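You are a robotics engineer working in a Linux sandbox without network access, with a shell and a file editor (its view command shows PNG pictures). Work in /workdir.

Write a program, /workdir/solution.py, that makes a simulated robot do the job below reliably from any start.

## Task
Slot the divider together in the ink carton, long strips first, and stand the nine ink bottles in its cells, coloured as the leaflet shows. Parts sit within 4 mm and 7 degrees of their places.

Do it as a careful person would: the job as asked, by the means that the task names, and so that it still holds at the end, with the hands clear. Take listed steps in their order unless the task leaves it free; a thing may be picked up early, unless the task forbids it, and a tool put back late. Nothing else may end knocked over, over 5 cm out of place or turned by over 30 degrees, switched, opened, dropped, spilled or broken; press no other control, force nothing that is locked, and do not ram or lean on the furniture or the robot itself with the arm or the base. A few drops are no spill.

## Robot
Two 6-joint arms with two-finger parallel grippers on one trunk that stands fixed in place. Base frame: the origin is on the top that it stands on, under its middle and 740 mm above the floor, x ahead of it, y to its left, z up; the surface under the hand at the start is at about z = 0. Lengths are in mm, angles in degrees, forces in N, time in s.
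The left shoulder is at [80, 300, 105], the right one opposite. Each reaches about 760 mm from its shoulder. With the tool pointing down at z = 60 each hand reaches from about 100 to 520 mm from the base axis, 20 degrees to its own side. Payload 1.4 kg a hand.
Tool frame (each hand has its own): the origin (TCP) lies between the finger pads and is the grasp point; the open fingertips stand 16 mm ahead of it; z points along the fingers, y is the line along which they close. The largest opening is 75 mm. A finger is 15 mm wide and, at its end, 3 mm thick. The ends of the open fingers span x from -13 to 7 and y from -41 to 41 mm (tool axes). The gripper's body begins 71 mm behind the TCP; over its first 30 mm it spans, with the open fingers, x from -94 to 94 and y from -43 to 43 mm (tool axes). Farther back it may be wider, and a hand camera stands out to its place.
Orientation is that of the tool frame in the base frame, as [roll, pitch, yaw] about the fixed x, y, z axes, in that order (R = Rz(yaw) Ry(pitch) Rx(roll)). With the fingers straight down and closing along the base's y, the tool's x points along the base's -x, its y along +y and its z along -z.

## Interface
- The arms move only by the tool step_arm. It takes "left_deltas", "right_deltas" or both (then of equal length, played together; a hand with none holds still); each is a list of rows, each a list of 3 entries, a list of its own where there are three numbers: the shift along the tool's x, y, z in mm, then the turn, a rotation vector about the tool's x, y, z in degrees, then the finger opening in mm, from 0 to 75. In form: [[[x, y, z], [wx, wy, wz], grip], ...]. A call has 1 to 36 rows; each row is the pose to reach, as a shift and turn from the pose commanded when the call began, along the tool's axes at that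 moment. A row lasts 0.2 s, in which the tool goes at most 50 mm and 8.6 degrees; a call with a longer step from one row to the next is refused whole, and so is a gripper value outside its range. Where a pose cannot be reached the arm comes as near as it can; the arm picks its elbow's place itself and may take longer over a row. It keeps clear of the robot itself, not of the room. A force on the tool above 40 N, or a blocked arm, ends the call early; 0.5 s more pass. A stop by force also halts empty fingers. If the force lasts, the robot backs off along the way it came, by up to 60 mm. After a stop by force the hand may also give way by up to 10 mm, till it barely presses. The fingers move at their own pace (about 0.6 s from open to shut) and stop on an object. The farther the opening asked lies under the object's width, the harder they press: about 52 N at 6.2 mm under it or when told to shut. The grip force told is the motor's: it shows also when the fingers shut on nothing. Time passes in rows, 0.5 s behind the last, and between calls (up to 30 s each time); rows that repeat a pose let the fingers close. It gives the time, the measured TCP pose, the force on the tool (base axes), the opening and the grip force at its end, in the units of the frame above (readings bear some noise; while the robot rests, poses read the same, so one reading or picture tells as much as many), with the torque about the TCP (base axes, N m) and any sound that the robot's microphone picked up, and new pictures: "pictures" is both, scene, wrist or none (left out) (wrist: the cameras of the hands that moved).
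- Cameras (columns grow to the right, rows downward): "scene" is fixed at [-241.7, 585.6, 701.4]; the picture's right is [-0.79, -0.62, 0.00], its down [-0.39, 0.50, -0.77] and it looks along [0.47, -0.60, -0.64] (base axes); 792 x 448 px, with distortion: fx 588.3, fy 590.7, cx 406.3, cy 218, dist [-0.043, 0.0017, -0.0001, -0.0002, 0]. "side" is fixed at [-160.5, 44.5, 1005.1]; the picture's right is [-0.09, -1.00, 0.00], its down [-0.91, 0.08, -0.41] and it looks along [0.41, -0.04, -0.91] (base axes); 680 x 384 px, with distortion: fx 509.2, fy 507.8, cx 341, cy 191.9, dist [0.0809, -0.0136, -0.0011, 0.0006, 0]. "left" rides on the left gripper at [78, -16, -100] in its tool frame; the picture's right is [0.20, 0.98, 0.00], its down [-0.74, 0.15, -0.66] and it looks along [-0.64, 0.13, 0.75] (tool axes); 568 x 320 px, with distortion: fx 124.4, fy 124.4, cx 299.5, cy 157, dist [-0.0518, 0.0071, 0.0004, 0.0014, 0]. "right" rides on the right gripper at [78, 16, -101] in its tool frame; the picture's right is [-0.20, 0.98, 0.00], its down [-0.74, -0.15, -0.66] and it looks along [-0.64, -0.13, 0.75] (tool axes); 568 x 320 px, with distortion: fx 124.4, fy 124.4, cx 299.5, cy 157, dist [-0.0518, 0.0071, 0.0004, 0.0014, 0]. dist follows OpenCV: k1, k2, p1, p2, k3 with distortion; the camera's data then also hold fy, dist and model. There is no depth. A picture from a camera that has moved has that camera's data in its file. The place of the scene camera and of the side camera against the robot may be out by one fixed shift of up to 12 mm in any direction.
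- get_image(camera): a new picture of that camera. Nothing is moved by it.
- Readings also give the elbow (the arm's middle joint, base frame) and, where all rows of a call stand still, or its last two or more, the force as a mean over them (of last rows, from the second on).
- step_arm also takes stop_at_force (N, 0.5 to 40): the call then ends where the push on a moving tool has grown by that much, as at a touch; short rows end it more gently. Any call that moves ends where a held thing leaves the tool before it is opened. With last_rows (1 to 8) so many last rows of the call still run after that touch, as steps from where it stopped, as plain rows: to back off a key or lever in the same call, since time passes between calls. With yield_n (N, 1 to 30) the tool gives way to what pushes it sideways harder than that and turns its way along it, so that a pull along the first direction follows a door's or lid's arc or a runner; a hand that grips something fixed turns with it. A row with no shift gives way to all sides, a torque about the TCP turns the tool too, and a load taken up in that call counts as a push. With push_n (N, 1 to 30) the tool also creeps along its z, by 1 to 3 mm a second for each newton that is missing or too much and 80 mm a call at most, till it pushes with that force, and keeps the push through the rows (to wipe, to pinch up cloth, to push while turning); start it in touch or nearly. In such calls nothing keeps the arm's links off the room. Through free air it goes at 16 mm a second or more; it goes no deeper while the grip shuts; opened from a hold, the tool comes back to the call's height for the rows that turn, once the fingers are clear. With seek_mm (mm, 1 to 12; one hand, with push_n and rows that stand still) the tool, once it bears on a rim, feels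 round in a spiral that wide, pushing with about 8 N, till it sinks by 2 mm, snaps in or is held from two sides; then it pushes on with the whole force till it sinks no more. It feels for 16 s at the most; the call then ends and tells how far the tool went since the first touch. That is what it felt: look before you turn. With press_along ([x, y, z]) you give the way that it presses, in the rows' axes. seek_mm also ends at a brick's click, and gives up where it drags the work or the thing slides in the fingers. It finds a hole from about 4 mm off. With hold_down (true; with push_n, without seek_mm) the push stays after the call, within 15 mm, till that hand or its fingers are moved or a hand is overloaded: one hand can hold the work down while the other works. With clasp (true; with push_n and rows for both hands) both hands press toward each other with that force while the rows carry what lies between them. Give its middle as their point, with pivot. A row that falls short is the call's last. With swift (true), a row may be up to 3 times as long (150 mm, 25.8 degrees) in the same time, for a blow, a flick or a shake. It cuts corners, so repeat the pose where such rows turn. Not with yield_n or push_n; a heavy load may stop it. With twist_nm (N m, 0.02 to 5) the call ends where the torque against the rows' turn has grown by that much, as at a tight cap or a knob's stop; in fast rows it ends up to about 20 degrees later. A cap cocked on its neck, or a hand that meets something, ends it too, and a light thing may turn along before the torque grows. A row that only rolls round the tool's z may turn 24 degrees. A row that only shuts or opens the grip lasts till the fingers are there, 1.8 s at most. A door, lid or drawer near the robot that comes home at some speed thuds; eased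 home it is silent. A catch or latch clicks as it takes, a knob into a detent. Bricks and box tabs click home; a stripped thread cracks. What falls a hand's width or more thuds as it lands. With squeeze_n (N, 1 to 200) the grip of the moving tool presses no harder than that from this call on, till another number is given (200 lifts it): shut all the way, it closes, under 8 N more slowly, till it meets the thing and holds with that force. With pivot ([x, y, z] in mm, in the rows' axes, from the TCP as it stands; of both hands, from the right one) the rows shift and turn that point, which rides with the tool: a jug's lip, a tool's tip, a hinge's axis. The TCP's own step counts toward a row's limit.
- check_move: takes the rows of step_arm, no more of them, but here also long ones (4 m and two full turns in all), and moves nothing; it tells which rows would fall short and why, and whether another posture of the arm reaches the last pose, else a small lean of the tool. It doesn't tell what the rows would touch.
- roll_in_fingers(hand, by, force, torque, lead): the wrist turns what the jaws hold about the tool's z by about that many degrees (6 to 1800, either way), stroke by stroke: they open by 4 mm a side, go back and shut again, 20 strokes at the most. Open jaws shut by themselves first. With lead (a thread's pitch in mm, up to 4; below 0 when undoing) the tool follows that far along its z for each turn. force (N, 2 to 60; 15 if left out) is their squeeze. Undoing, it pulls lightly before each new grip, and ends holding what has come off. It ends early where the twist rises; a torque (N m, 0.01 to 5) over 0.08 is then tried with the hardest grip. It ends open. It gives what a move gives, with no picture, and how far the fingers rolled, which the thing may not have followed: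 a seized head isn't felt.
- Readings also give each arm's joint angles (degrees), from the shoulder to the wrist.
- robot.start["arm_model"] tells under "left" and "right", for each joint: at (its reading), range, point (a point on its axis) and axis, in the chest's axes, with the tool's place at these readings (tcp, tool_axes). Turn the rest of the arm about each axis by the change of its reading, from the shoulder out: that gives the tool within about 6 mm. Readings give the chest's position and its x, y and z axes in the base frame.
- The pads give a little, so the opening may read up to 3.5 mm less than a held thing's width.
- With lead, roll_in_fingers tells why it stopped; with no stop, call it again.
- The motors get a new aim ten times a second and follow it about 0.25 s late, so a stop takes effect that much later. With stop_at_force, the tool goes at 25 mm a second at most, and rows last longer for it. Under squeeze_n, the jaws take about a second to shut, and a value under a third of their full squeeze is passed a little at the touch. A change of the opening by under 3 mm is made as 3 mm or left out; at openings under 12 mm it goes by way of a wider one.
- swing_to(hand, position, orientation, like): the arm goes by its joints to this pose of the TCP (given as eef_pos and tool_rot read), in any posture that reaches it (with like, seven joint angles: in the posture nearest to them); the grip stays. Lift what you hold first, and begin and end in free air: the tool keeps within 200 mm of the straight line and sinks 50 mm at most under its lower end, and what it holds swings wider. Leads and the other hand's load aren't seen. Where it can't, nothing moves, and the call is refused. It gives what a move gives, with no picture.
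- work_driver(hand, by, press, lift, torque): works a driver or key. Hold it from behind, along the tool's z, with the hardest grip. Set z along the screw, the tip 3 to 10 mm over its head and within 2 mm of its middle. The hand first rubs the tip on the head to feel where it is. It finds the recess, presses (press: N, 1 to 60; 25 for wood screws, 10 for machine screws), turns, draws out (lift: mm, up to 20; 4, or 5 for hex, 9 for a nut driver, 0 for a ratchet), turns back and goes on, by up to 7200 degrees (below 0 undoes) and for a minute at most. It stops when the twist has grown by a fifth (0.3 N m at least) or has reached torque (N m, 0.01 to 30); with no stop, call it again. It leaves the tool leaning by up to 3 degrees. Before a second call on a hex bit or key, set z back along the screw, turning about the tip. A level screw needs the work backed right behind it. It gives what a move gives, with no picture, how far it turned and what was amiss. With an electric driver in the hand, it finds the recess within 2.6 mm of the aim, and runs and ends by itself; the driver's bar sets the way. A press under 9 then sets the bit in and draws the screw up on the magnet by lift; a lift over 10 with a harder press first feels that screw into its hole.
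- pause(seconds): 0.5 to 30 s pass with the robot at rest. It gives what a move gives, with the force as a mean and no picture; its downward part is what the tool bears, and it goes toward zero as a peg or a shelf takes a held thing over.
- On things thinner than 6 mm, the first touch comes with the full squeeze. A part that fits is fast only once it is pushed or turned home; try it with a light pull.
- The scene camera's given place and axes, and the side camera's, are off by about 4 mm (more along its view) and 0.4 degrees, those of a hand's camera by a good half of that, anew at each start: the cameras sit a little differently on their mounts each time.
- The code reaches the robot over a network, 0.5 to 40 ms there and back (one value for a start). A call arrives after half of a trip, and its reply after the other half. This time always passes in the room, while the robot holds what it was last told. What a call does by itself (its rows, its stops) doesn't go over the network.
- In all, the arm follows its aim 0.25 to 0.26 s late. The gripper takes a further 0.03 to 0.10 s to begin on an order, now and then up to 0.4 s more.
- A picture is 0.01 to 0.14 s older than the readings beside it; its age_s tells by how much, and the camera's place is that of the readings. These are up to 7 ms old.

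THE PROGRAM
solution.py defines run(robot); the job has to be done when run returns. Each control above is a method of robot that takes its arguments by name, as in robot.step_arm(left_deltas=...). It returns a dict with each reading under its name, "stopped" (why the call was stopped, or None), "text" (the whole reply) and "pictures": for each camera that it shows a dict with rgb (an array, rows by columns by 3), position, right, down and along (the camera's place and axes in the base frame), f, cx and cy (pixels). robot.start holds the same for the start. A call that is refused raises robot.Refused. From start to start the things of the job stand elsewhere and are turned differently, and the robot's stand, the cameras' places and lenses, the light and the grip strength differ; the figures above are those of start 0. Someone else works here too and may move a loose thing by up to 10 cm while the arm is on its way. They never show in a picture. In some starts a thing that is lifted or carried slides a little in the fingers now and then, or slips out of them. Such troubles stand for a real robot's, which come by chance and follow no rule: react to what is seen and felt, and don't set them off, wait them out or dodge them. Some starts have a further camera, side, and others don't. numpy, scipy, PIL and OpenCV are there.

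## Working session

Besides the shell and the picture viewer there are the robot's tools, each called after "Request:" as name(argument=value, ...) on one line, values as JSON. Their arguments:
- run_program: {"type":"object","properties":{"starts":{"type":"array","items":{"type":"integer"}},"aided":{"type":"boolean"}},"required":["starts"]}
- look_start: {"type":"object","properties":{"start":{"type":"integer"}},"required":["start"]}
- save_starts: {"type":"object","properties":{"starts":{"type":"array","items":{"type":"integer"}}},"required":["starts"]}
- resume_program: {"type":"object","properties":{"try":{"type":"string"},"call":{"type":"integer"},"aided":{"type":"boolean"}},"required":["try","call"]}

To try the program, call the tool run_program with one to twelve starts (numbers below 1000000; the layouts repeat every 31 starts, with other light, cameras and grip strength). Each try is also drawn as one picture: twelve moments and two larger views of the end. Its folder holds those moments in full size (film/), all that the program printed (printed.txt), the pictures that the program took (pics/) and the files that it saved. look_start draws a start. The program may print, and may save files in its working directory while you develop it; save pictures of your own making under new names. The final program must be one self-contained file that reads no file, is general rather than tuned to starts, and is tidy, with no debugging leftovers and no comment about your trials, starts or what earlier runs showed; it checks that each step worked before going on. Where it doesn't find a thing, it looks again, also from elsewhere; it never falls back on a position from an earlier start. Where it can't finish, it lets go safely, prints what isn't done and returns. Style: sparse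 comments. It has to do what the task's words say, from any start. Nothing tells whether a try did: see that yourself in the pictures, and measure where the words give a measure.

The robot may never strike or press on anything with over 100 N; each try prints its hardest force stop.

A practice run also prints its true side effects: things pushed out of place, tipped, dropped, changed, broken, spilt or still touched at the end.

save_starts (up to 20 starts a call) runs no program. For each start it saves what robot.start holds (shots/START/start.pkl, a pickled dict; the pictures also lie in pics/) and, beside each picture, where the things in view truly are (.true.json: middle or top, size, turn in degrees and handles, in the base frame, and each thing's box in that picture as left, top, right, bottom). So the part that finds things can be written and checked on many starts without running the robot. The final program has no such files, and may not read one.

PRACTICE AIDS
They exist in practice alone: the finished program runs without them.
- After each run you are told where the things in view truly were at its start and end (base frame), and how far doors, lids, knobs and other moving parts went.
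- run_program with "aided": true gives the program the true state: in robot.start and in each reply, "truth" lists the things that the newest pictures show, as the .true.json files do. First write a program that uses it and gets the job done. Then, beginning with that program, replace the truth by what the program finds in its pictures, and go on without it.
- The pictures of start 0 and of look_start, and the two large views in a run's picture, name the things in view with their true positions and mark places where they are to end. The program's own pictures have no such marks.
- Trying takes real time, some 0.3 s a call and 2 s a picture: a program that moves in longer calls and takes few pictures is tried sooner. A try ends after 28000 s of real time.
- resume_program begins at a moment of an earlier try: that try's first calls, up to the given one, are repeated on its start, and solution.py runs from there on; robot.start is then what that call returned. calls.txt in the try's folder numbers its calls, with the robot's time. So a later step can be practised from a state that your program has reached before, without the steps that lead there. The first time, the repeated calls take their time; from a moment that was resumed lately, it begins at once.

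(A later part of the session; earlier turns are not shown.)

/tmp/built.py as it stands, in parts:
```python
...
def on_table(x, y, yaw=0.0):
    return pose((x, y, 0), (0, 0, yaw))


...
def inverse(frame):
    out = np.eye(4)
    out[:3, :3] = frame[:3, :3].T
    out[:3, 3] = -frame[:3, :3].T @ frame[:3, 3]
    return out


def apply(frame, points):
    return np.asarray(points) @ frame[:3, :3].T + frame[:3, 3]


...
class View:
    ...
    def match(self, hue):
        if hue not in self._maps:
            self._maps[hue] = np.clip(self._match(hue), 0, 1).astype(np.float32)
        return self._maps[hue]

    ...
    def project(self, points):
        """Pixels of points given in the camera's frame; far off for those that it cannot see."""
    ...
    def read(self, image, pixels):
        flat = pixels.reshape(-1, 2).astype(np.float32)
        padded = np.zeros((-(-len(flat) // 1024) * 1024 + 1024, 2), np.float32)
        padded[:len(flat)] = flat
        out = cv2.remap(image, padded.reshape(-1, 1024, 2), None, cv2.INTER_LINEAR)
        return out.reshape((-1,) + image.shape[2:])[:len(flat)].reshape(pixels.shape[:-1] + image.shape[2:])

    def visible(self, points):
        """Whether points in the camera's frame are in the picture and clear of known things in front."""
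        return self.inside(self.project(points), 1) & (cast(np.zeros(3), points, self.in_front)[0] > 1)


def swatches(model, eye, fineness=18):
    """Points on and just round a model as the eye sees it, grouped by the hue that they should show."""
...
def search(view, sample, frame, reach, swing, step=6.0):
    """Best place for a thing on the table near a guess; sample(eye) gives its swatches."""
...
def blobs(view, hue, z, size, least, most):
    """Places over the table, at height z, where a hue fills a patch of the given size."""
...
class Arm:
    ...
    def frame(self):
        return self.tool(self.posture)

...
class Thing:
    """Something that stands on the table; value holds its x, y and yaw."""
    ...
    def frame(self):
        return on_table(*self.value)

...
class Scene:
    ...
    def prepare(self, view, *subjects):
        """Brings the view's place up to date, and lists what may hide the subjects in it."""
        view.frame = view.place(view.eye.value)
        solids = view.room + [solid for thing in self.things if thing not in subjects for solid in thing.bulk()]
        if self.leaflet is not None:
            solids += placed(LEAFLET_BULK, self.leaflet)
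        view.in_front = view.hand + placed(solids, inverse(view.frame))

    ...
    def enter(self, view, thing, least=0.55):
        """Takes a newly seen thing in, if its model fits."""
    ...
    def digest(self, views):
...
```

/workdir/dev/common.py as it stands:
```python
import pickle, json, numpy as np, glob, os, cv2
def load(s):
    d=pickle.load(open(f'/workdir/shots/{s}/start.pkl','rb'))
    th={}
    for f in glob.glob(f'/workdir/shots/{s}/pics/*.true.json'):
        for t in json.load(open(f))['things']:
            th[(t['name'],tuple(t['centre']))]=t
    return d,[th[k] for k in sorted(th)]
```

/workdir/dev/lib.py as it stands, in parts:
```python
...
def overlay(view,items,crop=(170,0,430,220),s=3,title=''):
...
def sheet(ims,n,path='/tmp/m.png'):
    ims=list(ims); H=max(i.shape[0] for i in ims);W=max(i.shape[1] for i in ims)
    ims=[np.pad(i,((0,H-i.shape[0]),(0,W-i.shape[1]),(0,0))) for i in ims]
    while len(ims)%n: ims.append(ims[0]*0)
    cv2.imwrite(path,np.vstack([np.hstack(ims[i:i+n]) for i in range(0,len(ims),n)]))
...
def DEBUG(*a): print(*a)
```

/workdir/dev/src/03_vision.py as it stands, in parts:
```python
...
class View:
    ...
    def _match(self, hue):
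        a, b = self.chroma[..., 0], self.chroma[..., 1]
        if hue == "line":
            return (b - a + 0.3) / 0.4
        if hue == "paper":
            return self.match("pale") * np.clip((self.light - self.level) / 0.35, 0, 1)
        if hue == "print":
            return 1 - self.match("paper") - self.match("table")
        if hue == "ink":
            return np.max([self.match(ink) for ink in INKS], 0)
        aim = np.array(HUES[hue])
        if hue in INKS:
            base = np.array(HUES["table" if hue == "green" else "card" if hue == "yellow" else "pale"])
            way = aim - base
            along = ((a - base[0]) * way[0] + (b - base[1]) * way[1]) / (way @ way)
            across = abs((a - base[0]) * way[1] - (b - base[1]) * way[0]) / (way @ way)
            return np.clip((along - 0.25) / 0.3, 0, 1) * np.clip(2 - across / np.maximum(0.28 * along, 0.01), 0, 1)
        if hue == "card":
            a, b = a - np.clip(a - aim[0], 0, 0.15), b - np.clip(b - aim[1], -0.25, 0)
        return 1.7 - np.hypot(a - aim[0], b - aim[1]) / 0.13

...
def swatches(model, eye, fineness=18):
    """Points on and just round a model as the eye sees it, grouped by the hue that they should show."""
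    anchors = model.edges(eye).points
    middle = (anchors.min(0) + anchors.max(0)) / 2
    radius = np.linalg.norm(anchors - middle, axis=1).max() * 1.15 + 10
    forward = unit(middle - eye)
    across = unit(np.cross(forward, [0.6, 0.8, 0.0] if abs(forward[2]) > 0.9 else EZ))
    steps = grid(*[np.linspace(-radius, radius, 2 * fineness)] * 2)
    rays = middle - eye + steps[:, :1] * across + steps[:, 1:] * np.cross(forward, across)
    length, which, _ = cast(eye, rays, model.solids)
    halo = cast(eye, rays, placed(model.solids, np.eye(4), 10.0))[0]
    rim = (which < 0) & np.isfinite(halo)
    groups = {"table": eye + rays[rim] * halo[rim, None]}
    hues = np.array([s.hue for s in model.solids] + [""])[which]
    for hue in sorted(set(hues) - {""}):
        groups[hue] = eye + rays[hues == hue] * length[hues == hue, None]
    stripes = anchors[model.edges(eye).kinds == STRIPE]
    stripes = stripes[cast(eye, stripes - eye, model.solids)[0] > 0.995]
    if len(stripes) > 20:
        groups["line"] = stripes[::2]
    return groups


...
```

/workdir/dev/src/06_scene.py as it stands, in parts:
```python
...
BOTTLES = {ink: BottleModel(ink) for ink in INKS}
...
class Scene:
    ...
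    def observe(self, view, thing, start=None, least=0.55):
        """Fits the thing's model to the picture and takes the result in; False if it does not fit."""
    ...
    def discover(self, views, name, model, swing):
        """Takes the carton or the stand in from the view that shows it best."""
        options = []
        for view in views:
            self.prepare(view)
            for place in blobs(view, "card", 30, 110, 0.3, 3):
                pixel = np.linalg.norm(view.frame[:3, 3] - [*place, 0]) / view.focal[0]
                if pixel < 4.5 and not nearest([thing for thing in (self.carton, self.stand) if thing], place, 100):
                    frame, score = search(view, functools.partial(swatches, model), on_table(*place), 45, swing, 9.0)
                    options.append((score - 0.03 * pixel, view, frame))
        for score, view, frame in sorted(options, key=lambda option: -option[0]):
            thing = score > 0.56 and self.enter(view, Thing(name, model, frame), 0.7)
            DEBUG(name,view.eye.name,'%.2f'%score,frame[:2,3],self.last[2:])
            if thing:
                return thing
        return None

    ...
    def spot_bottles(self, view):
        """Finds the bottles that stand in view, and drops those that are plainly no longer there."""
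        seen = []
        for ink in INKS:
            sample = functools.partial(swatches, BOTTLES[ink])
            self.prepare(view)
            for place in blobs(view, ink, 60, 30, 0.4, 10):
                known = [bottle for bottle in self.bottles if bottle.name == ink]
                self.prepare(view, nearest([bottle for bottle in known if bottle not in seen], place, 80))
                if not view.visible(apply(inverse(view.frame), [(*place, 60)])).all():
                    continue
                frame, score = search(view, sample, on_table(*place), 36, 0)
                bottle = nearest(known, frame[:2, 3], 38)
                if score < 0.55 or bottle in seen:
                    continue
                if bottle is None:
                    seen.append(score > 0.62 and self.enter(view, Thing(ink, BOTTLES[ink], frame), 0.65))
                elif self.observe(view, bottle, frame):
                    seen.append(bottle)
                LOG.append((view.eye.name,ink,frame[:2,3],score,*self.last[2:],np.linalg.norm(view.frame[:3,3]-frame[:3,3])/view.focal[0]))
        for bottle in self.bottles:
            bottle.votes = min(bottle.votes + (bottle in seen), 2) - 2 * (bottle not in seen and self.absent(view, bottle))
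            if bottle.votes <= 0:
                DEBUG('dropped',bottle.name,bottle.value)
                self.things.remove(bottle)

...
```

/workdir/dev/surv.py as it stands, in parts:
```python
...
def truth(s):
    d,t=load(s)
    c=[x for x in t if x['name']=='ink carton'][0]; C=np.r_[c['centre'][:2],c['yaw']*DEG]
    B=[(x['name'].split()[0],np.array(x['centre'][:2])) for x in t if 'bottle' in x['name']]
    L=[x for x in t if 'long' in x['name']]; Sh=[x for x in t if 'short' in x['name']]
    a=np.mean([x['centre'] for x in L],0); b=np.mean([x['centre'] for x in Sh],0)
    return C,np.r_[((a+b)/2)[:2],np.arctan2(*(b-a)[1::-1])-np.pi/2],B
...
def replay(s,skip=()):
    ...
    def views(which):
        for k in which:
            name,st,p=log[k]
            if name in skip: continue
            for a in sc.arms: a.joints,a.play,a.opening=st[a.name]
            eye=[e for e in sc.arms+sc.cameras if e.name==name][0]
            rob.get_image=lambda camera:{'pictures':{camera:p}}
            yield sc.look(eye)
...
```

```bash
cd /workdir/dev; cat > z.py <<'E'
from surv import *
lib.DEBUG=lambda *a:0
ims=[]
for s,ink,p in ((0,'yellow',(379,2)),(6,'yellow',(424,-46)),(28,'green',(478,-539))):
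    C,S,B=truth(s); sc,views=replay(s,['side']); V=list(views(range(14))); sc.digest(V)
    p=np.array(p)+sc.carton.value[:2]-C[:2]
    for v in V:
        sc.prepare(v)
        P=apply(inverse(v.frame),[(*p,60)]); 
        if not v.visible(P).all(): continue
        u=v.project(P)[0]
        f,score=search(v,functools.partial(swatches,BOTTLES[ink]),on_table(*p),12,0)
        g=swatches(BOTTLES[ink],apply(inverse(f),v.frame[:3,3]))
        bl=blobs(v,ink,60,30,0.1,10); 
        print(s,v.eye.name,'%.2f'%score,{h:round(float(v.read(v.match(h),v.project(apply(inverse(v.frame)@f,q))).mean()),2) for h,q in g.items()},[np.linalg.norm(b-p).round() for b in blobs(v,ink,60,30,0.4,10)][:4],sc.enter(v,Thing(ink,BOTTLES[ink],f),2) or sc.last[2:])
        x,y=np.clip(u.astype(int)-30,0,None); ims.append(overlay(v,[(BOTTLES[ink],sc.last.frame)],(x,y,x+60,y+60),4,str(s)))
sheet(ims,7)
E
python3 z.py
```

```text
0 left 0.47 {'table': 0.25, np.str_('pale'): 0.55, np.str_('yellow'): 0.64} [np.float64(3.0)] (np.float64(0.5714285714285714), 36)
0 right 0.50 {'table': 0.32, np.str_('pale'): 0.52, np.str_('yellow'): 0.66} [np.float64(4.0)] (np.float64(0.6031746031746031), 38)
6 scene 0.69 {'table': 0.82, np.str_('pale'): 0.12, np.str_('yellow'): 0.78} [np.float64(5.0)] (np.float64(0.5869565217391305), 27)
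6 left 0.61 {'table': 0.6, np.str_('pale'): 0.35, np.str_('yellow'): 0.72} [np.float64(12.0), np.float64(116.0)] (np.float64(0.8769230769230769), 57)
6 right 0.50 {'table': 0.21, np.str_('pale'): 0.26, np.str_('yellow'): 0.53} [np.float64(15.0)] (np.float64(0.8333333333333334), 25)
6 right 0.46 {'table': 0.23, np.str_('pale'): 0.28, np.str_('yellow'): 0.49} [np.float64(21.0)] (np.float64(0.9534883720930233), 41)
6 right 0.52 {'table': 0.23, np.str_('pale'): 0.46, np.str_('yellow'): 0.65} [np.float64(23.0), np.float64(113.0)] (np.float64(1.0), 53)
6 right 0.59 {'table': 0.55, np.str_('pale'): 0.5, np.str_('yellow'): 0.66} [np.float64(12.0), np.float64(110.0)] (np.float64(0.7846153846153846), 51)
```

View /tmp/m.png

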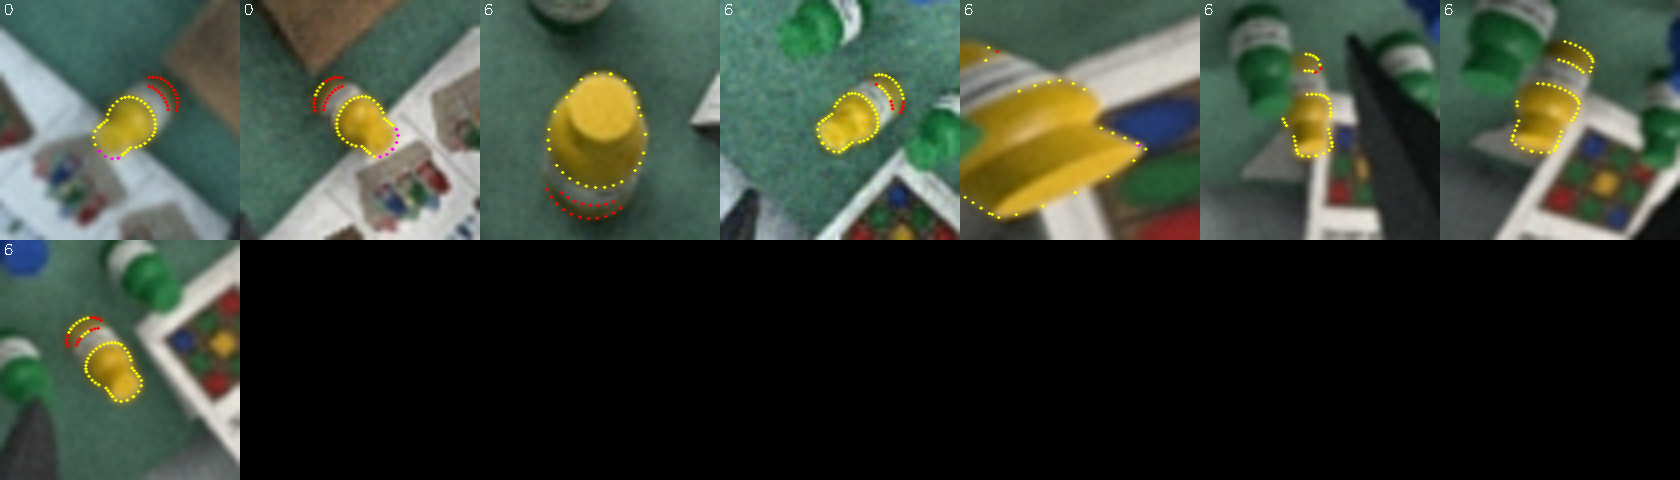

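```bash
cd /workdir/dev; python3 - <<'E'
s=open('src/03_vision.py').read()
s=s.replace('''        if hue == "line":
''','''        if hue.startswith("not "):
            return 1 - self.match(hue[4:])
        if hue == "line":
''')
s=s.replace('''groups = {"table": eye''','''groups = {"not " + model.solids[0].hue: eye''')
open('src/03_vision.py','w').write(s)
s=open('src/06_scene.py').read()
s=s.replace("seen.append(score > 0.62 and self.enter(view, Thing(ink, BOTTLES[ink], frame), 0.65))","seen.append(score > 0.64 and self.enter(view, Thing(ink, BOTTLES[ink], frame), 0.5))")
s=s.replace("thing = score > 0.56 and self.enter(view, Thing(name, model, frame), 0.7)","thing = score > 0.56 and self.enter(view, Thing(name, model, frame), 0.8 if name == 'carton' else 0.6)")
s=s.replace("            DEBUG(name,view","            if score>0.56: DEBUG(name,view")
s=s.replace("elif self.observe(view, bottle, frame):","elif self.observe(view, bottle, frame, 0.5):")
open('src/06_scene.py','w').write(s)
E
python3 surv.py 0 6 13 16 > /tmp/a.txt 2>&1 & python3 surv.py 20 26 28; wait; cat /tmp/a.txt
```

```text
start 20
    carton left 0.86 [201.6 189. ] (np.float64(1.0), 213)
    stand scene 0.90 [217.04 369.44] (np.float64(0.9008498583569405), 318)
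[ 6.36  0.58 -3.15] [ 7.05 -0.3  -0.  ] 14s [459.84 175.36] [1.09] 9 r2:4 y2:7 g2:7 b2:9 r2:5 g2:6 g2:4 b2:7 g2:7
[ 6.02  0.39 -3.15] [ 7.21 -0.6  -0.  ] 21s [459.84 175.36] [1.09] 9 r2:4 y2:7 g2:6 b2:8 r2:5 g2:5 g2:3 b2:6 g2:6
start 26
    carton right 0.78 [ 407.88 -312.56] (np.float64(1.0), 181)
    stand right 0.87 [ 278.16 -144.6 ] (np.float64(0.7441860465116279), 192)
[-5.83 -6.58 -3.15] [-3.32 -5.56 -0.01] 14s [ 550.4  -289.92] [0.8, 0.18] 9 r2:13 r2:14 g2:8 g2:7 g2:10 b2:11 g2:10 y2:11 b1:15
[-5.21 -7.82 -3.15] [-2.45 -6.81 -0.01] 21s [ 550.4  -289.92] [0.8, 0.18] 10 r2:13 r2:15 g2:8 g2:8 g2:12 b2:12 g2:12 y2:13 b2:16 b1:547
start 28
    carton right 0.73 [ 422.24 -382.4 ] (np.float64(0.9364161849710982), 200)
    stand right 0.87 [ 326.76 -113.12] (np.float64(0.6441441441441441), 143)
[-11.42  -5.14  -3.15] [-7.94 -3.28 -0.  ] 15s [ 547.84 -434.88] [0.38] 9 g2:13 g2:10 g2:10 b2:9 r2:15 g2:11 b2:18 r1:15 y1:16
[-10.91  -5.05  -3.15] [-7.73 -3.57 -0.01] 21s [ 547.84 -434.88] [0.38] 9 g2:12 g2:10 g2:10 b2:9 r2:14 g2:11 b2:16 r2:14 y2:15
162 [[ 0.62  0.41 15.66  2.17  2.68]
 [ 0.7   0.54 22.    2.33  3.61]
 [ 0.79  0.72 38.    3.03  5.65]
 [ 0.84  0.85 52.    3.73  8.49]
 [ 0.91  1.   69.    6.94 16.29]]
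(20, 'scene', 'red') [ 235. -151.] [ 0.56  1.   69.    2.44 62.98]
(20, 'scene', 'blue') [365. 490.] [  0.61   1.    69.     2.06 212.63]
(20, 'scene', 'blue') [364. 532.] [  0.61   1.    69.     2.05 254.75]
(20, 'scene', 'blue') [452. 526.] [  0.59   1.    69.     2.17 252.04]
(20, 'scene', 'blue') [452. 526.] [  0.59   1.    69.     2.17 252.13]
(20, 'scene', 'blue') [ 335. -173.] [ 0.63  1.   69.    2.56 49.92]
(20, 'left', 'red') [484.  52.] [  0.63   0.83 240.     4.09 309.8 ]
(20, 'left', 'green') [481.  11.] [ 0.63  0.83 29.    4.26 89.12]
(20, 'left', 'green') [481.  11.] [ 0.63  0.83 29.    4.26 89.19]
(20, 'left', 'blue') [371. 516.] [  0.6    0.83  29.     3.19 237.7 ]
(20, 'left', 'blue') [371. 516.] [  0.6    0.99  68.     3.19 238.11]
(20, 'left', 'blue') [480.   9.] [  0.6    0.99  68.     4.27 233.61]
(20, 'left', 'yellow') [482.  27.] [  0.6    0.99  68.     4.2  206.63]
(20, 'left', 'red') [489.  46.] [  0.62   0.68  48.     3.91 311.57]
(20, 'left', 'blue') [367. 459.] [  0.58   0.9   46.     3.22 181.88]
(20, 'left', 'blue') [421. 464.] [  0.59   0.9   46.     3.51 185.44]
(20, 'left', 'blue') [367. 508.] [  0.59   0.91  63.     3.43 229.86]
(20, 'left', 'red') [487.  51.] [  0.63   0.9   62.     4.11 312.7 ]
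(20, 'left', 'green') [24.  6.] [  0.57   0.93  66.     2.71 109.06]
(20, 'right', 'green') [494. -54.] [  0.62   0.89  57.     4.06 103.41]
(20, 'right', 'blue') [499. -50.] [  0.63   0.89  57.     4.1  218.16]
(20, 'right', 'blue') [407. 386.] [  0.56   0.41  29.     5.92 106.81]
(20, 'right', 'blue') [277. 516.] [  0.57   0.8   57.     6.58 265.63]
(20, 'right', 'blue') [275. 486.] [  0.56   0.8   57.     6.35 240.37]
(20, 'right', 'blue') [276. 531.] [  0.58   0.65  45.     6.54 279.63]
(20, 'right', 'yellow') [484. -20.] [  0.6    0.99  70.     4.2  160.14]
(20, 'left', 'red') [485.  37.] [  0.64   0.89  51.     4.21 304.03]
(20, 'left', 'blue') [376. 444.] [  0.57   0.96  22.     4.81 165.61]
(20, 'left', 'blue') [424. 448.] [  0.59   0.96  22.     5.01 169.81]
(20, 'right', 'red') [481.  29.] [  0.64   0.21  12.     4.15 297.07]
(26, 'scene', 'red') [673. 215.] [  0.65   0.1    7.     2.17 925.49]
(26, 'left', 'blue') [402. 103.] [  0.61   0.1    7.     3.38 609.72]
(26, 'left', 'yellow') [623. 604.] [   0.65    0.43   30.      4.91 1188.72]
(26, 'left', 'blue') [ 455. -801.] [ 0.62  0.84 52.    9.   49.63]
(26, 'left', 'blue') [ 185. -370.] [  0.6    0.84  52.     5.33 147.5 ]
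(26, 'left', 'yellow') [656. 620.] [   0.64    0.84   52.      5.58 1211.25]
(26, 'left', 'yellow') [565. 559.] [   0.65    0.19   14.      4.76 1132.91]
(26, 'left', 'red') [755. 211.] [  0.63   0.7   43.     5.86 967.01]
(26, 'left', 'blue') [429.  12.] [  0.6    0.71  29.     3.88 528.86]
(26, 'right', 'blue') [449. -59.] [  0.58   0.89  55.     3.87 469.15]
(26, 'right', 'red') [ 554. -418.] [  0.62   0.74 192.     4.22 355.37]
(26, 'right', 'blue') [489. -52.] [  0.58   0.85  52.     3.94 492.6 ]
(26, 'right', 'yellow') [ 552. -448.] [  0.6    0.99  70.     4.3  205.89]
(26, 'right', 'yellow') [ 259. -498.] [  0.56   0.99  70.     3.02 134.5 ]
(26, 'right', 'blue') [439. -45.] [  0.58   0.78  40.     3.86 478.73]
(26, 'right', 'blue') [442. -36.] [  0.57   0.78  40.     3.91 488.08]
(26, 'left', 'blue') [455. -18.] [  0.62   0.8   55.     4.02 509.  ]
(26, 'left', 'blue') [473.  36.] [  0.65   0.62  16.     4.04 565.98]
(26, 'left', 'blue') [391. 246.] [  0.56   0.62  16.     2.97 748.02]
(26, 'left', 'blue') [385. 222.] [  0.58   0.62  16.     3.04 723.92]
(26, 'left', 'blue') [382. 150.] [  0.58   0.62  16.     3.02 652.45]
(26, 'left', 'yellow') [555. 555.] [   0.68    0.28   19.      4.69 1127.91]
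(26, 'right', 'red') [  82. -414.] [  0.56   1.    48.     4.11 130.51]
(26, 'right', 'blue') [457.  16.] [  0.61   0.22  14.     4.   542.3 ]
(26, 'right', 'yellow') [566. 585.] [   0.64    0.99   70.      6.88 1159.  ]
(26, 'right', 'red') [ 567. -428.] [  0.65   0.15   9.     3.65 361.13]
(28, 'scene', 'blue') [729. 157.] [  0.64   0.19  13.     3.14 632.2 ]
(28, 'left', 'red') [720. 173.] [  0.62   0.19  13.     5.24 894.01]
(28, 'left', 'blue') [410.  73.] [  0.61   0.19  13.     3.58 374.26]
(28, 'left', 'yellow') [619. 562.] [   0.64    0.19   13.      4.81 1204.89]
(28, 'left', 'yellow') [726. 614.] [   0.62    0.19   13.      5.69 1282.29]
(28, 'left', 'blue') [497.  54.] [  0.58   0.86  62.     3.94 400.09]
(28, 'left', 'yellow') [584. 575.] [   0.64    0.21   15.      4.96 1210.15]
(28, 'left', 'red') [730. 360.] [   0.63    0.86  135.      5.84 1060.  ]
(28, 'left', 'red') [751. 215.] [  0.63   0.86 135.     5.9  946.9 ]
(28, 'left', 'blue') [433.  51.] [  0.6    0.65  30.     3.86 364.28]
(28, 'right', 'red') [ 533. -536.] [  0.61   0.93  64.     4.27 310.47]
(28, 'right', 'blue') [486. -64.] [  0.57   0.68  40.     4.09 303.52]
(28, 'right', 'red') [ 523. -533.] [  0.61   0.81 169.     4.48 300.52]
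(28, 'right', 'blue') [477. -54.] [  0.55   0.95  60.     3.89 303.81]
(28, 'right', 'yellow') [ 516. -553.] [  0.56   0.96  69.     4.52 170.01]
(28, 'right', 'yellow') [574. 661.] [   0.63    0.96   69.      8.45 1293.37]
(28, 'right', 'blue') [423. -46.] [  0.61   0.64 141.     3.83 275.83]
(28, 'right', 'blue') [432. -36.] [  0.63   0.9   63.     3.91 289.  ]
(28, 'left', 'blue') [455.  24.] [  0.62   0.62  34.     4.01 352.26]
(28, 'left', 'blue') [462.  40.] [  0.67   0.47   7.     4.1  369.53]
(28, 'left', 'blue') [380. 232.] [  0.58   0.47   7.     3.02 517.34]
(28, 'left', 'blue') [376. 158.] [  0.58   0.47   7.     2.99 444.36]
(28, 'left', 'yellow') [538. 570.] [   0.7     0.3    20.      4.72 1197.77]
(28, 'right', 'red') [ 100. -469.] [ 0.57  0.93 54.    4.46 42.82]
(28, 'right', 'blue') [455.  20.] [  0.62   0.94  61.     4.07 348.21]
(28, 'right', 'yellow') [552. 597.] [   0.66    0.21   15.      6.93 1226.06]
(28, 'right', 'blue') [513. -51.] [  0.57   0.81 194.     4.29 332.72]
start 0
    carton left 0.81 [250.16  81.6 ] (np.float64(0.9777777777777777), 236)
    stand left 0.88 [273.16 285.44] (np.float64(0.6727272727272727), 222)
[-1.99  1.49  0.01] [-3.05  2.3   0.  ] 14s [466.88 -49.6 ] [1.43] 8 b2:1 r2:1 r2:1 g2:2 g2:3 g2:2 b2:1 g1:2
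[-2.26  1.66  0.01] [-3.36  2.44  0.  ] 21s [466.88 -49.6 ] [1.43] 9 b2:1 r2:1 r2:1 g2:3 g2:3 g2:2 b2:1 g2:2 y2:4
start 6
    carton scene 0.83 [330.  171.6] (np.float64(0.9946236559139785), 223)
    stand left 0.86 [337.48 361.44] (np.float64(0.6545454545454545), 180)
[1.67 1.23 3.14] [ 1.58  1.85 -0.01] 14s [459.2 192. ] [1.81] 10 r2:3 r2:2 g2:2 g2:3 g2:1 g2:1 b2:2 b2:1 y2:2 b1:389
[2.22 1.21 3.14] [ 2.2   1.79 -0.01] 21s [459.2 192. ] [1.81] 10 r2:3 r2:3 g2:3 g2:3 g2:2 g2:1 b2:2 b2:2 y2:3 b1:387
start 13
    carton scene 0.76 [ 399.96 -352.  ] (np.float64(1.0), 224)
    stand scene 0.86 [295.6  -8. ] (np.float64(0.9090909090909091), 180)
[12.48  1.71 -0.  ] [11.68  2.37  0.  ] 15s [ 557.76 -208.64] [0.11] 9 r2:13 r2:16 g2:12 g2:13 g2:13 g2:13 b2:12 b2:13 y2:17
[13.34  1.44 -0.  ] [12.31  1.96  0.  ] 22s [ 557.76 -208.64] [0.11] 9 r2:14 r2:17 g2:13 g2:14 g2:13 g2:13 b2:13 b2:14 y2:17
start 16
    carton scene 0.82 [ 386.6  -233.16] (np.float64(0.9836956521739131), 214)
    stand scene 0.89 [393.16 -26.76] (np.float64(0.9088050314465409), 289)
[10.18  7.34  3.16] [6.29 8.5  0.02] 15s [ 589.76 -332.16] [1.03] 9 r2:15 g2:19 g2:19 g2:12 b2:11 y2:21 g2:21 b1:15 r1:17
[11.49  8.3   3.16] [6.91 9.56 0.03] 21s [ 589.76 -332.16] [1.03] 10 r2:17 g2:21 g2:21 g2:14 b2:12 y2:23 g2:23 b2:16 r2:19 b1:378
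252 [[ 0.59  0.36 10.51  1.81  0.4 ]
 [ 0.66  0.51 19.1   2.08  1.1 ]
 [ 0.78  0.68 34.    2.91  3.14]
 [ 0.83  0.79 48.    3.47  8.46]
 [ 0.91  0.97 68.    6.19 20.26]]
(0, 'scene', 'red') [255. 502.] [  0.57   0.84 139.     1.46 655.94]
(0, 'scene', 'blue') [371. 427.] [  0.6    0.65  46.     1.6  590.08]
(0, 'scene', 'blue') [372. 427.] [  0.6    0.65  46.     1.6  590.17]
(0, 'scene', 'blue') [463. 420.] [  0.56   0.65  46.     1.71 605.68]
(0, 'scene', 'yellow') [ 479. -211.] [  0.61   0.65  46.     2.18 235.3 ]
(0, 'left', 'blue') [361. 370.] [  0.59   0.72 203.     2.74 532.33]
(0, 'left', 'blue') [258. 487.] [  0.55   0.72 203.     2.63 641.15]
(0, 'left', 'green') [ 317. -288.] [ 0.58  0.75 39.    4.98 44.61]
(0, 'left', 'green') [ 316. -287.] [ 0.58  0.75 39.    4.97 43.34]
(0, 'left', 'blue') [361. 410.] [  0.6    0.75  39.     3.06 571.46]
(0, 'left', 'blue') [354. 369.] [  0.62   0.37  17.     2.9  529.57]
(0, 'right', 'red') [ 497. -243.] [  0.57   0.92  12.     3.6  323.65]
(0, 'right', 'red') [ 427. -198.] [  0.64   0.1    7.     3.26 244.31]
(0, 'right', 'red') [ 442. -182.] [  0.64   0.16  11.     3.27 257.45]
(0, 'right', 'red') [ 434. -180.] [  0.63   0.75  49.     3.6  248.75]
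(0, 'right', 'red') [455. -75.] [  0.62   0.75  49.     3.9  278.29]
(0, 'right', 'green') [ 436. -206.] [ 0.6   0.64 30.    3.61 90.82]
(0, 'right', 'blue') [385. 309.] [  0.63   0.64  30.     5.36 476.62]
(0, 'right', 'blue') [ 447. -243.] [  0.62   0.84  37.     3.68 147.27]
(0, 'right', 'yellow') [ 439. -208.] [  0.63   0.84  37.     3.62 218.07]
(0, 'left', 'blue') [377. 384.] [  0.63   0.86  62.     2.88 548.22]
(0, 'left', 'blue') [451. 409.] [  0.65   0.09   5.     3.12 591.25]
(0, 'left', 'blue') [378. 376.] [  0.58   0.62 187.     3.34 540.38]
(0, 'right', 'blue') [362. 342.] [  0.6    0.58  11.     4.72 504.64]
(0, 'right', 'blue') [368. 398.] [  0.55   0.84  46.     5.05 560.56]
(0, 'right', 'blue') [ 498. -181.] [  0.56   0.84  46.     4.39 225.75]
(0, 'right', 'red') [ 492. -239.] [  0.62   0.9   60.     3.37 317.45]
(6, 'scene', 'blue') [405. 451.] [  0.59   0.83  52.     2.3  410.18]
(6, 'left', 'red') [461. 100.] [  0.63   0.7  197.     3.72 319.62]
(6, 'left', 'green') [456.  53.] [  0.61   0.7  197.     3.89  88.43]
(6, 'left', 'green') [456.  53.] [  0.61   0.7  197.     3.89  88.43]
(6, 'left', 'blue') [369. 513.] [  0.6    0.7  197.     3.15 434.37]
(6, 'left', 'blue') [454.  57.] [  0.6    0.7  197.     3.86 205.6 ]
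(6, 'left', 'yellow') [456.  72.] [  0.6    0.7  197.     3.81 122.35]
(6, 'left', 'red') [456.  90.] [  0.63   0.84  27.     3.51 320.71]
(6, 'left', 'blue') [368. 453.] [  0.64   0.26  10.     3.21 386.13]
(6, 'left', 'red') [451.  89.] [  0.64   0.74  17.     3.82 316.86]
(6, 'left', 'yellow') [448.  63.] [  0.61   0.88  38.     3.86 111.92]
(6, 'right', 'blue') [355. 414.] [  0.62   0.96  66.     6.04 348.49]
(6, 'right', 'blue') [357. 422.] [  0.61   0.96  66.     6.1  356.12]
(6, 'right', 'blue') [271. 524.] [  0.57   0.96  66.     6.7  395.91]
(6, 'right', 'blue') [269. 490.] [  0.55   0.96  66.     6.44 363.36]
(6, 'right', 'blue') [364. 468.] [  0.64   0.63  24.     6.35 395.18]
(6, 'right', 'yellow') [455.  29.] [ 0.6   0.97 63.    4.18 81.1 ]
(6, 'left', 'red') [462.  85.] [  0.64   0.88  57.     3.99 327.69]
(6, 'left', 'blue') [369. 468.] [  0.58   0.16   9.     4.89 398.84]
(6, 'left', 'yellow') [465.  55.] [  0.63   0.89  58.     4.   108.85]
(6, 'left', 'blue') [443. 488.] [  0.59   0.54  28.     3.98 463.38]
(6, 'right', 'red') [457.  82.] [  0.63   0.94  61.     4.12 325.42]
(6, 'right', 'blue') [413. 437.] [  0.66   0.38  14.     5.42 405.85]
(13, 'scene', 'red') [375. 137.] [  0.57   1.    69.     2.23 635.46]
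(13, 'scene', 'blue') [489. 156.] [  0.65   0.12   8.     2.3  406.7 ]
(13, 'left', 'blue') [417. 113.] [  0.59   0.12   8.     3.44 327.5 ]
(13, 'left', 'blue') [417. 113.] [  0.59   0.12   8.     3.43 327.25]
(13, 'left', 'yellow') [534. 636.] [   0.63    0.12    8.      4.54 1251.92]
(13, 'left', 'blue') [445. 110.] [  0.61   0.45  33.     3.48 342.96]
(13, 'left', 'blue') [444. 110.] [  0.61   0.77  58.     3.48 342.62]
(13, 'left', 'red') [779. 345.] [  0.63   0.94 132.     6.11 938.53]
(13, 'left', 'blue') [444. 103.] [  0.62   0.5   24.     3.7  336.84]
(13, 'left', 'blue') [444. 102.] [  0.62   0.8   57.     3.71 336.5 ]
(13, 'left', 'blue') [444. 102.] [  0.62   0.8   57.     3.71 336.5 ]
(13, 'right', 'red') [ 571. -333.] [  0.64   0.9   63.     4.   251.92]
(13, 'right', 'red') [ 579. -320.] [  0.62   0.9   66.     4.16 263.8 ]
(13, 'right', 'red') [ 552. -315.] [  0.59   0.83 129.     4.44 274.06]
(13, 'left', 'blue') [468. 131.] [  0.62   0.66  21.     4.09 373.62]
(13, 'left', 'blue') [526. 156.] [  0.64   0.82  28.     3.79 432.3 ]
(13, 'left', 'blue') [394. 270.] [  0.56   0.75  53.     3.01 452.74]
(13, 'left', 'blue') [391. 344.] [  0.57   0.75  53.     2.9  520.77]
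(13, 'left', 'blue') [486. 131.] [  0.6    0.75  53.     3.32 386.8 ]
(13, 'left', 'blue') [394. 246.] [  0.57   0.75  53.     3.06 431.1 ]
(13, 'left', 'blue') [578. 122.] [  0.59   0.75  53.     3.72 448.9 ]
(13, 'right', 'blue') [480. 123.] [  0.59   0.6   35.     4.33 376.56]
(13, 'right', 'blue') [475.  83.] [  0.59   0.88  44.     4.22 344.81]
(13, 'right', 'blue') [359. 197.] [  0.56   0.88  44.     4.   372.31]
(13, 'right', 'red') [ 590. -332.] [  0.57   0.81 120.     3.73 250.12]
(13, 'right', 'blue') [530.  51.] [  0.58   0.92  59.     4.8  368.89]
(13, 'right', 'red') [ 589. -326.] [  0.59   0.69  46.     3.92 256.14]
(16, 'scene', 'red') [362. 132.] [  0.57   0.92  54.     1.69 369.3 ]
(16, 'scene', 'red') [ 589. -442.] [  0.63   0.92  54.     2.36 248.33]
(16, 'scene', 'blue') [480. 127.] [  0.58   1.    69.     1.82 402.79]
(16, 'scene', 'blue') [481.  88.] [  0.62   1.    69.     1.84 374.25]
(16, 'left', 'blue') [495.  98.] [  0.6    0.57  30.     3.92 391.46]
(16, 'left', 'blue') [499.  96.] [  0.61   0.57  30.     3.96 392.49]
(16, 'left', 'blue') [500.  96.] [  0.61   0.57  30.     3.96 392.77]
(16, 'left', 'blue') [457. 100.] [  0.61   0.47  31.     3.53 367.7 ]
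(16, 'left', 'red') [746. 348.] [  0.62   0.83 105.     5.86 613.18]
(16, 'left', 'blue') [435. 102.] [  0.61   0.89  33.     3.68 356.07]
(16, 'left', 'blue') [434. 103.] [  0.61   0.89  63.     3.68 355.85]
(16, 'right', 'red') [ 571. -445.] [  0.61   0.67  29.     4.2  244.04]
(16, 'right', 'blue') [486.  23.] [  0.65   0.43  10.     4.46 333.39]
(16, 'right', 'red') [ 578. -441.] [  0.62   0.96  22.     4.46 243.33]
(16, 'right', 'yellow') [ 572. -463.] [  0.6    0.98  59.     4.49 194.63]
(16, 'right', 'blue') [448.  91.] [  0.55   0.96  25.     4.45 354.97]
(16, 'right', 'blue') [ 581. -270.] [  0.61   0.88  59.     4.6  364.86]
(16, 'left', 'blue') [462. 136.] [  0.62   0.66  47.     3.98 399.22]
(16, 'left', 'blue') [516. 167.] [  0.62   0.53  29.     3.76 457.08]
(16, 'left', 'blue') [372. 354.] [  0.58   0.53  29.     2.87 559.33]
(16, 'left', 'blue') [374. 285.] [  0.56   0.53  29.     2.96 493.59]
(16, 'left', 'blue') [473. 142.] [  0.63   0.53  29.     3.18 410.24]
(16, 'left', 'blue') [379. 254.] [  0.57   0.53  29.     2.94 465.48]
(16, 'left', 'blue') [565. 119.] [  0.6    0.53  29.     3.6  456.31]
(16, 'right', 'blue') [459.  82.] [  0.62   0.65  46.     4.26 355.58]
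(16, 'right', 'blue') [519.  57.] [  0.64   0.57  24.     4.79 380.75]
```

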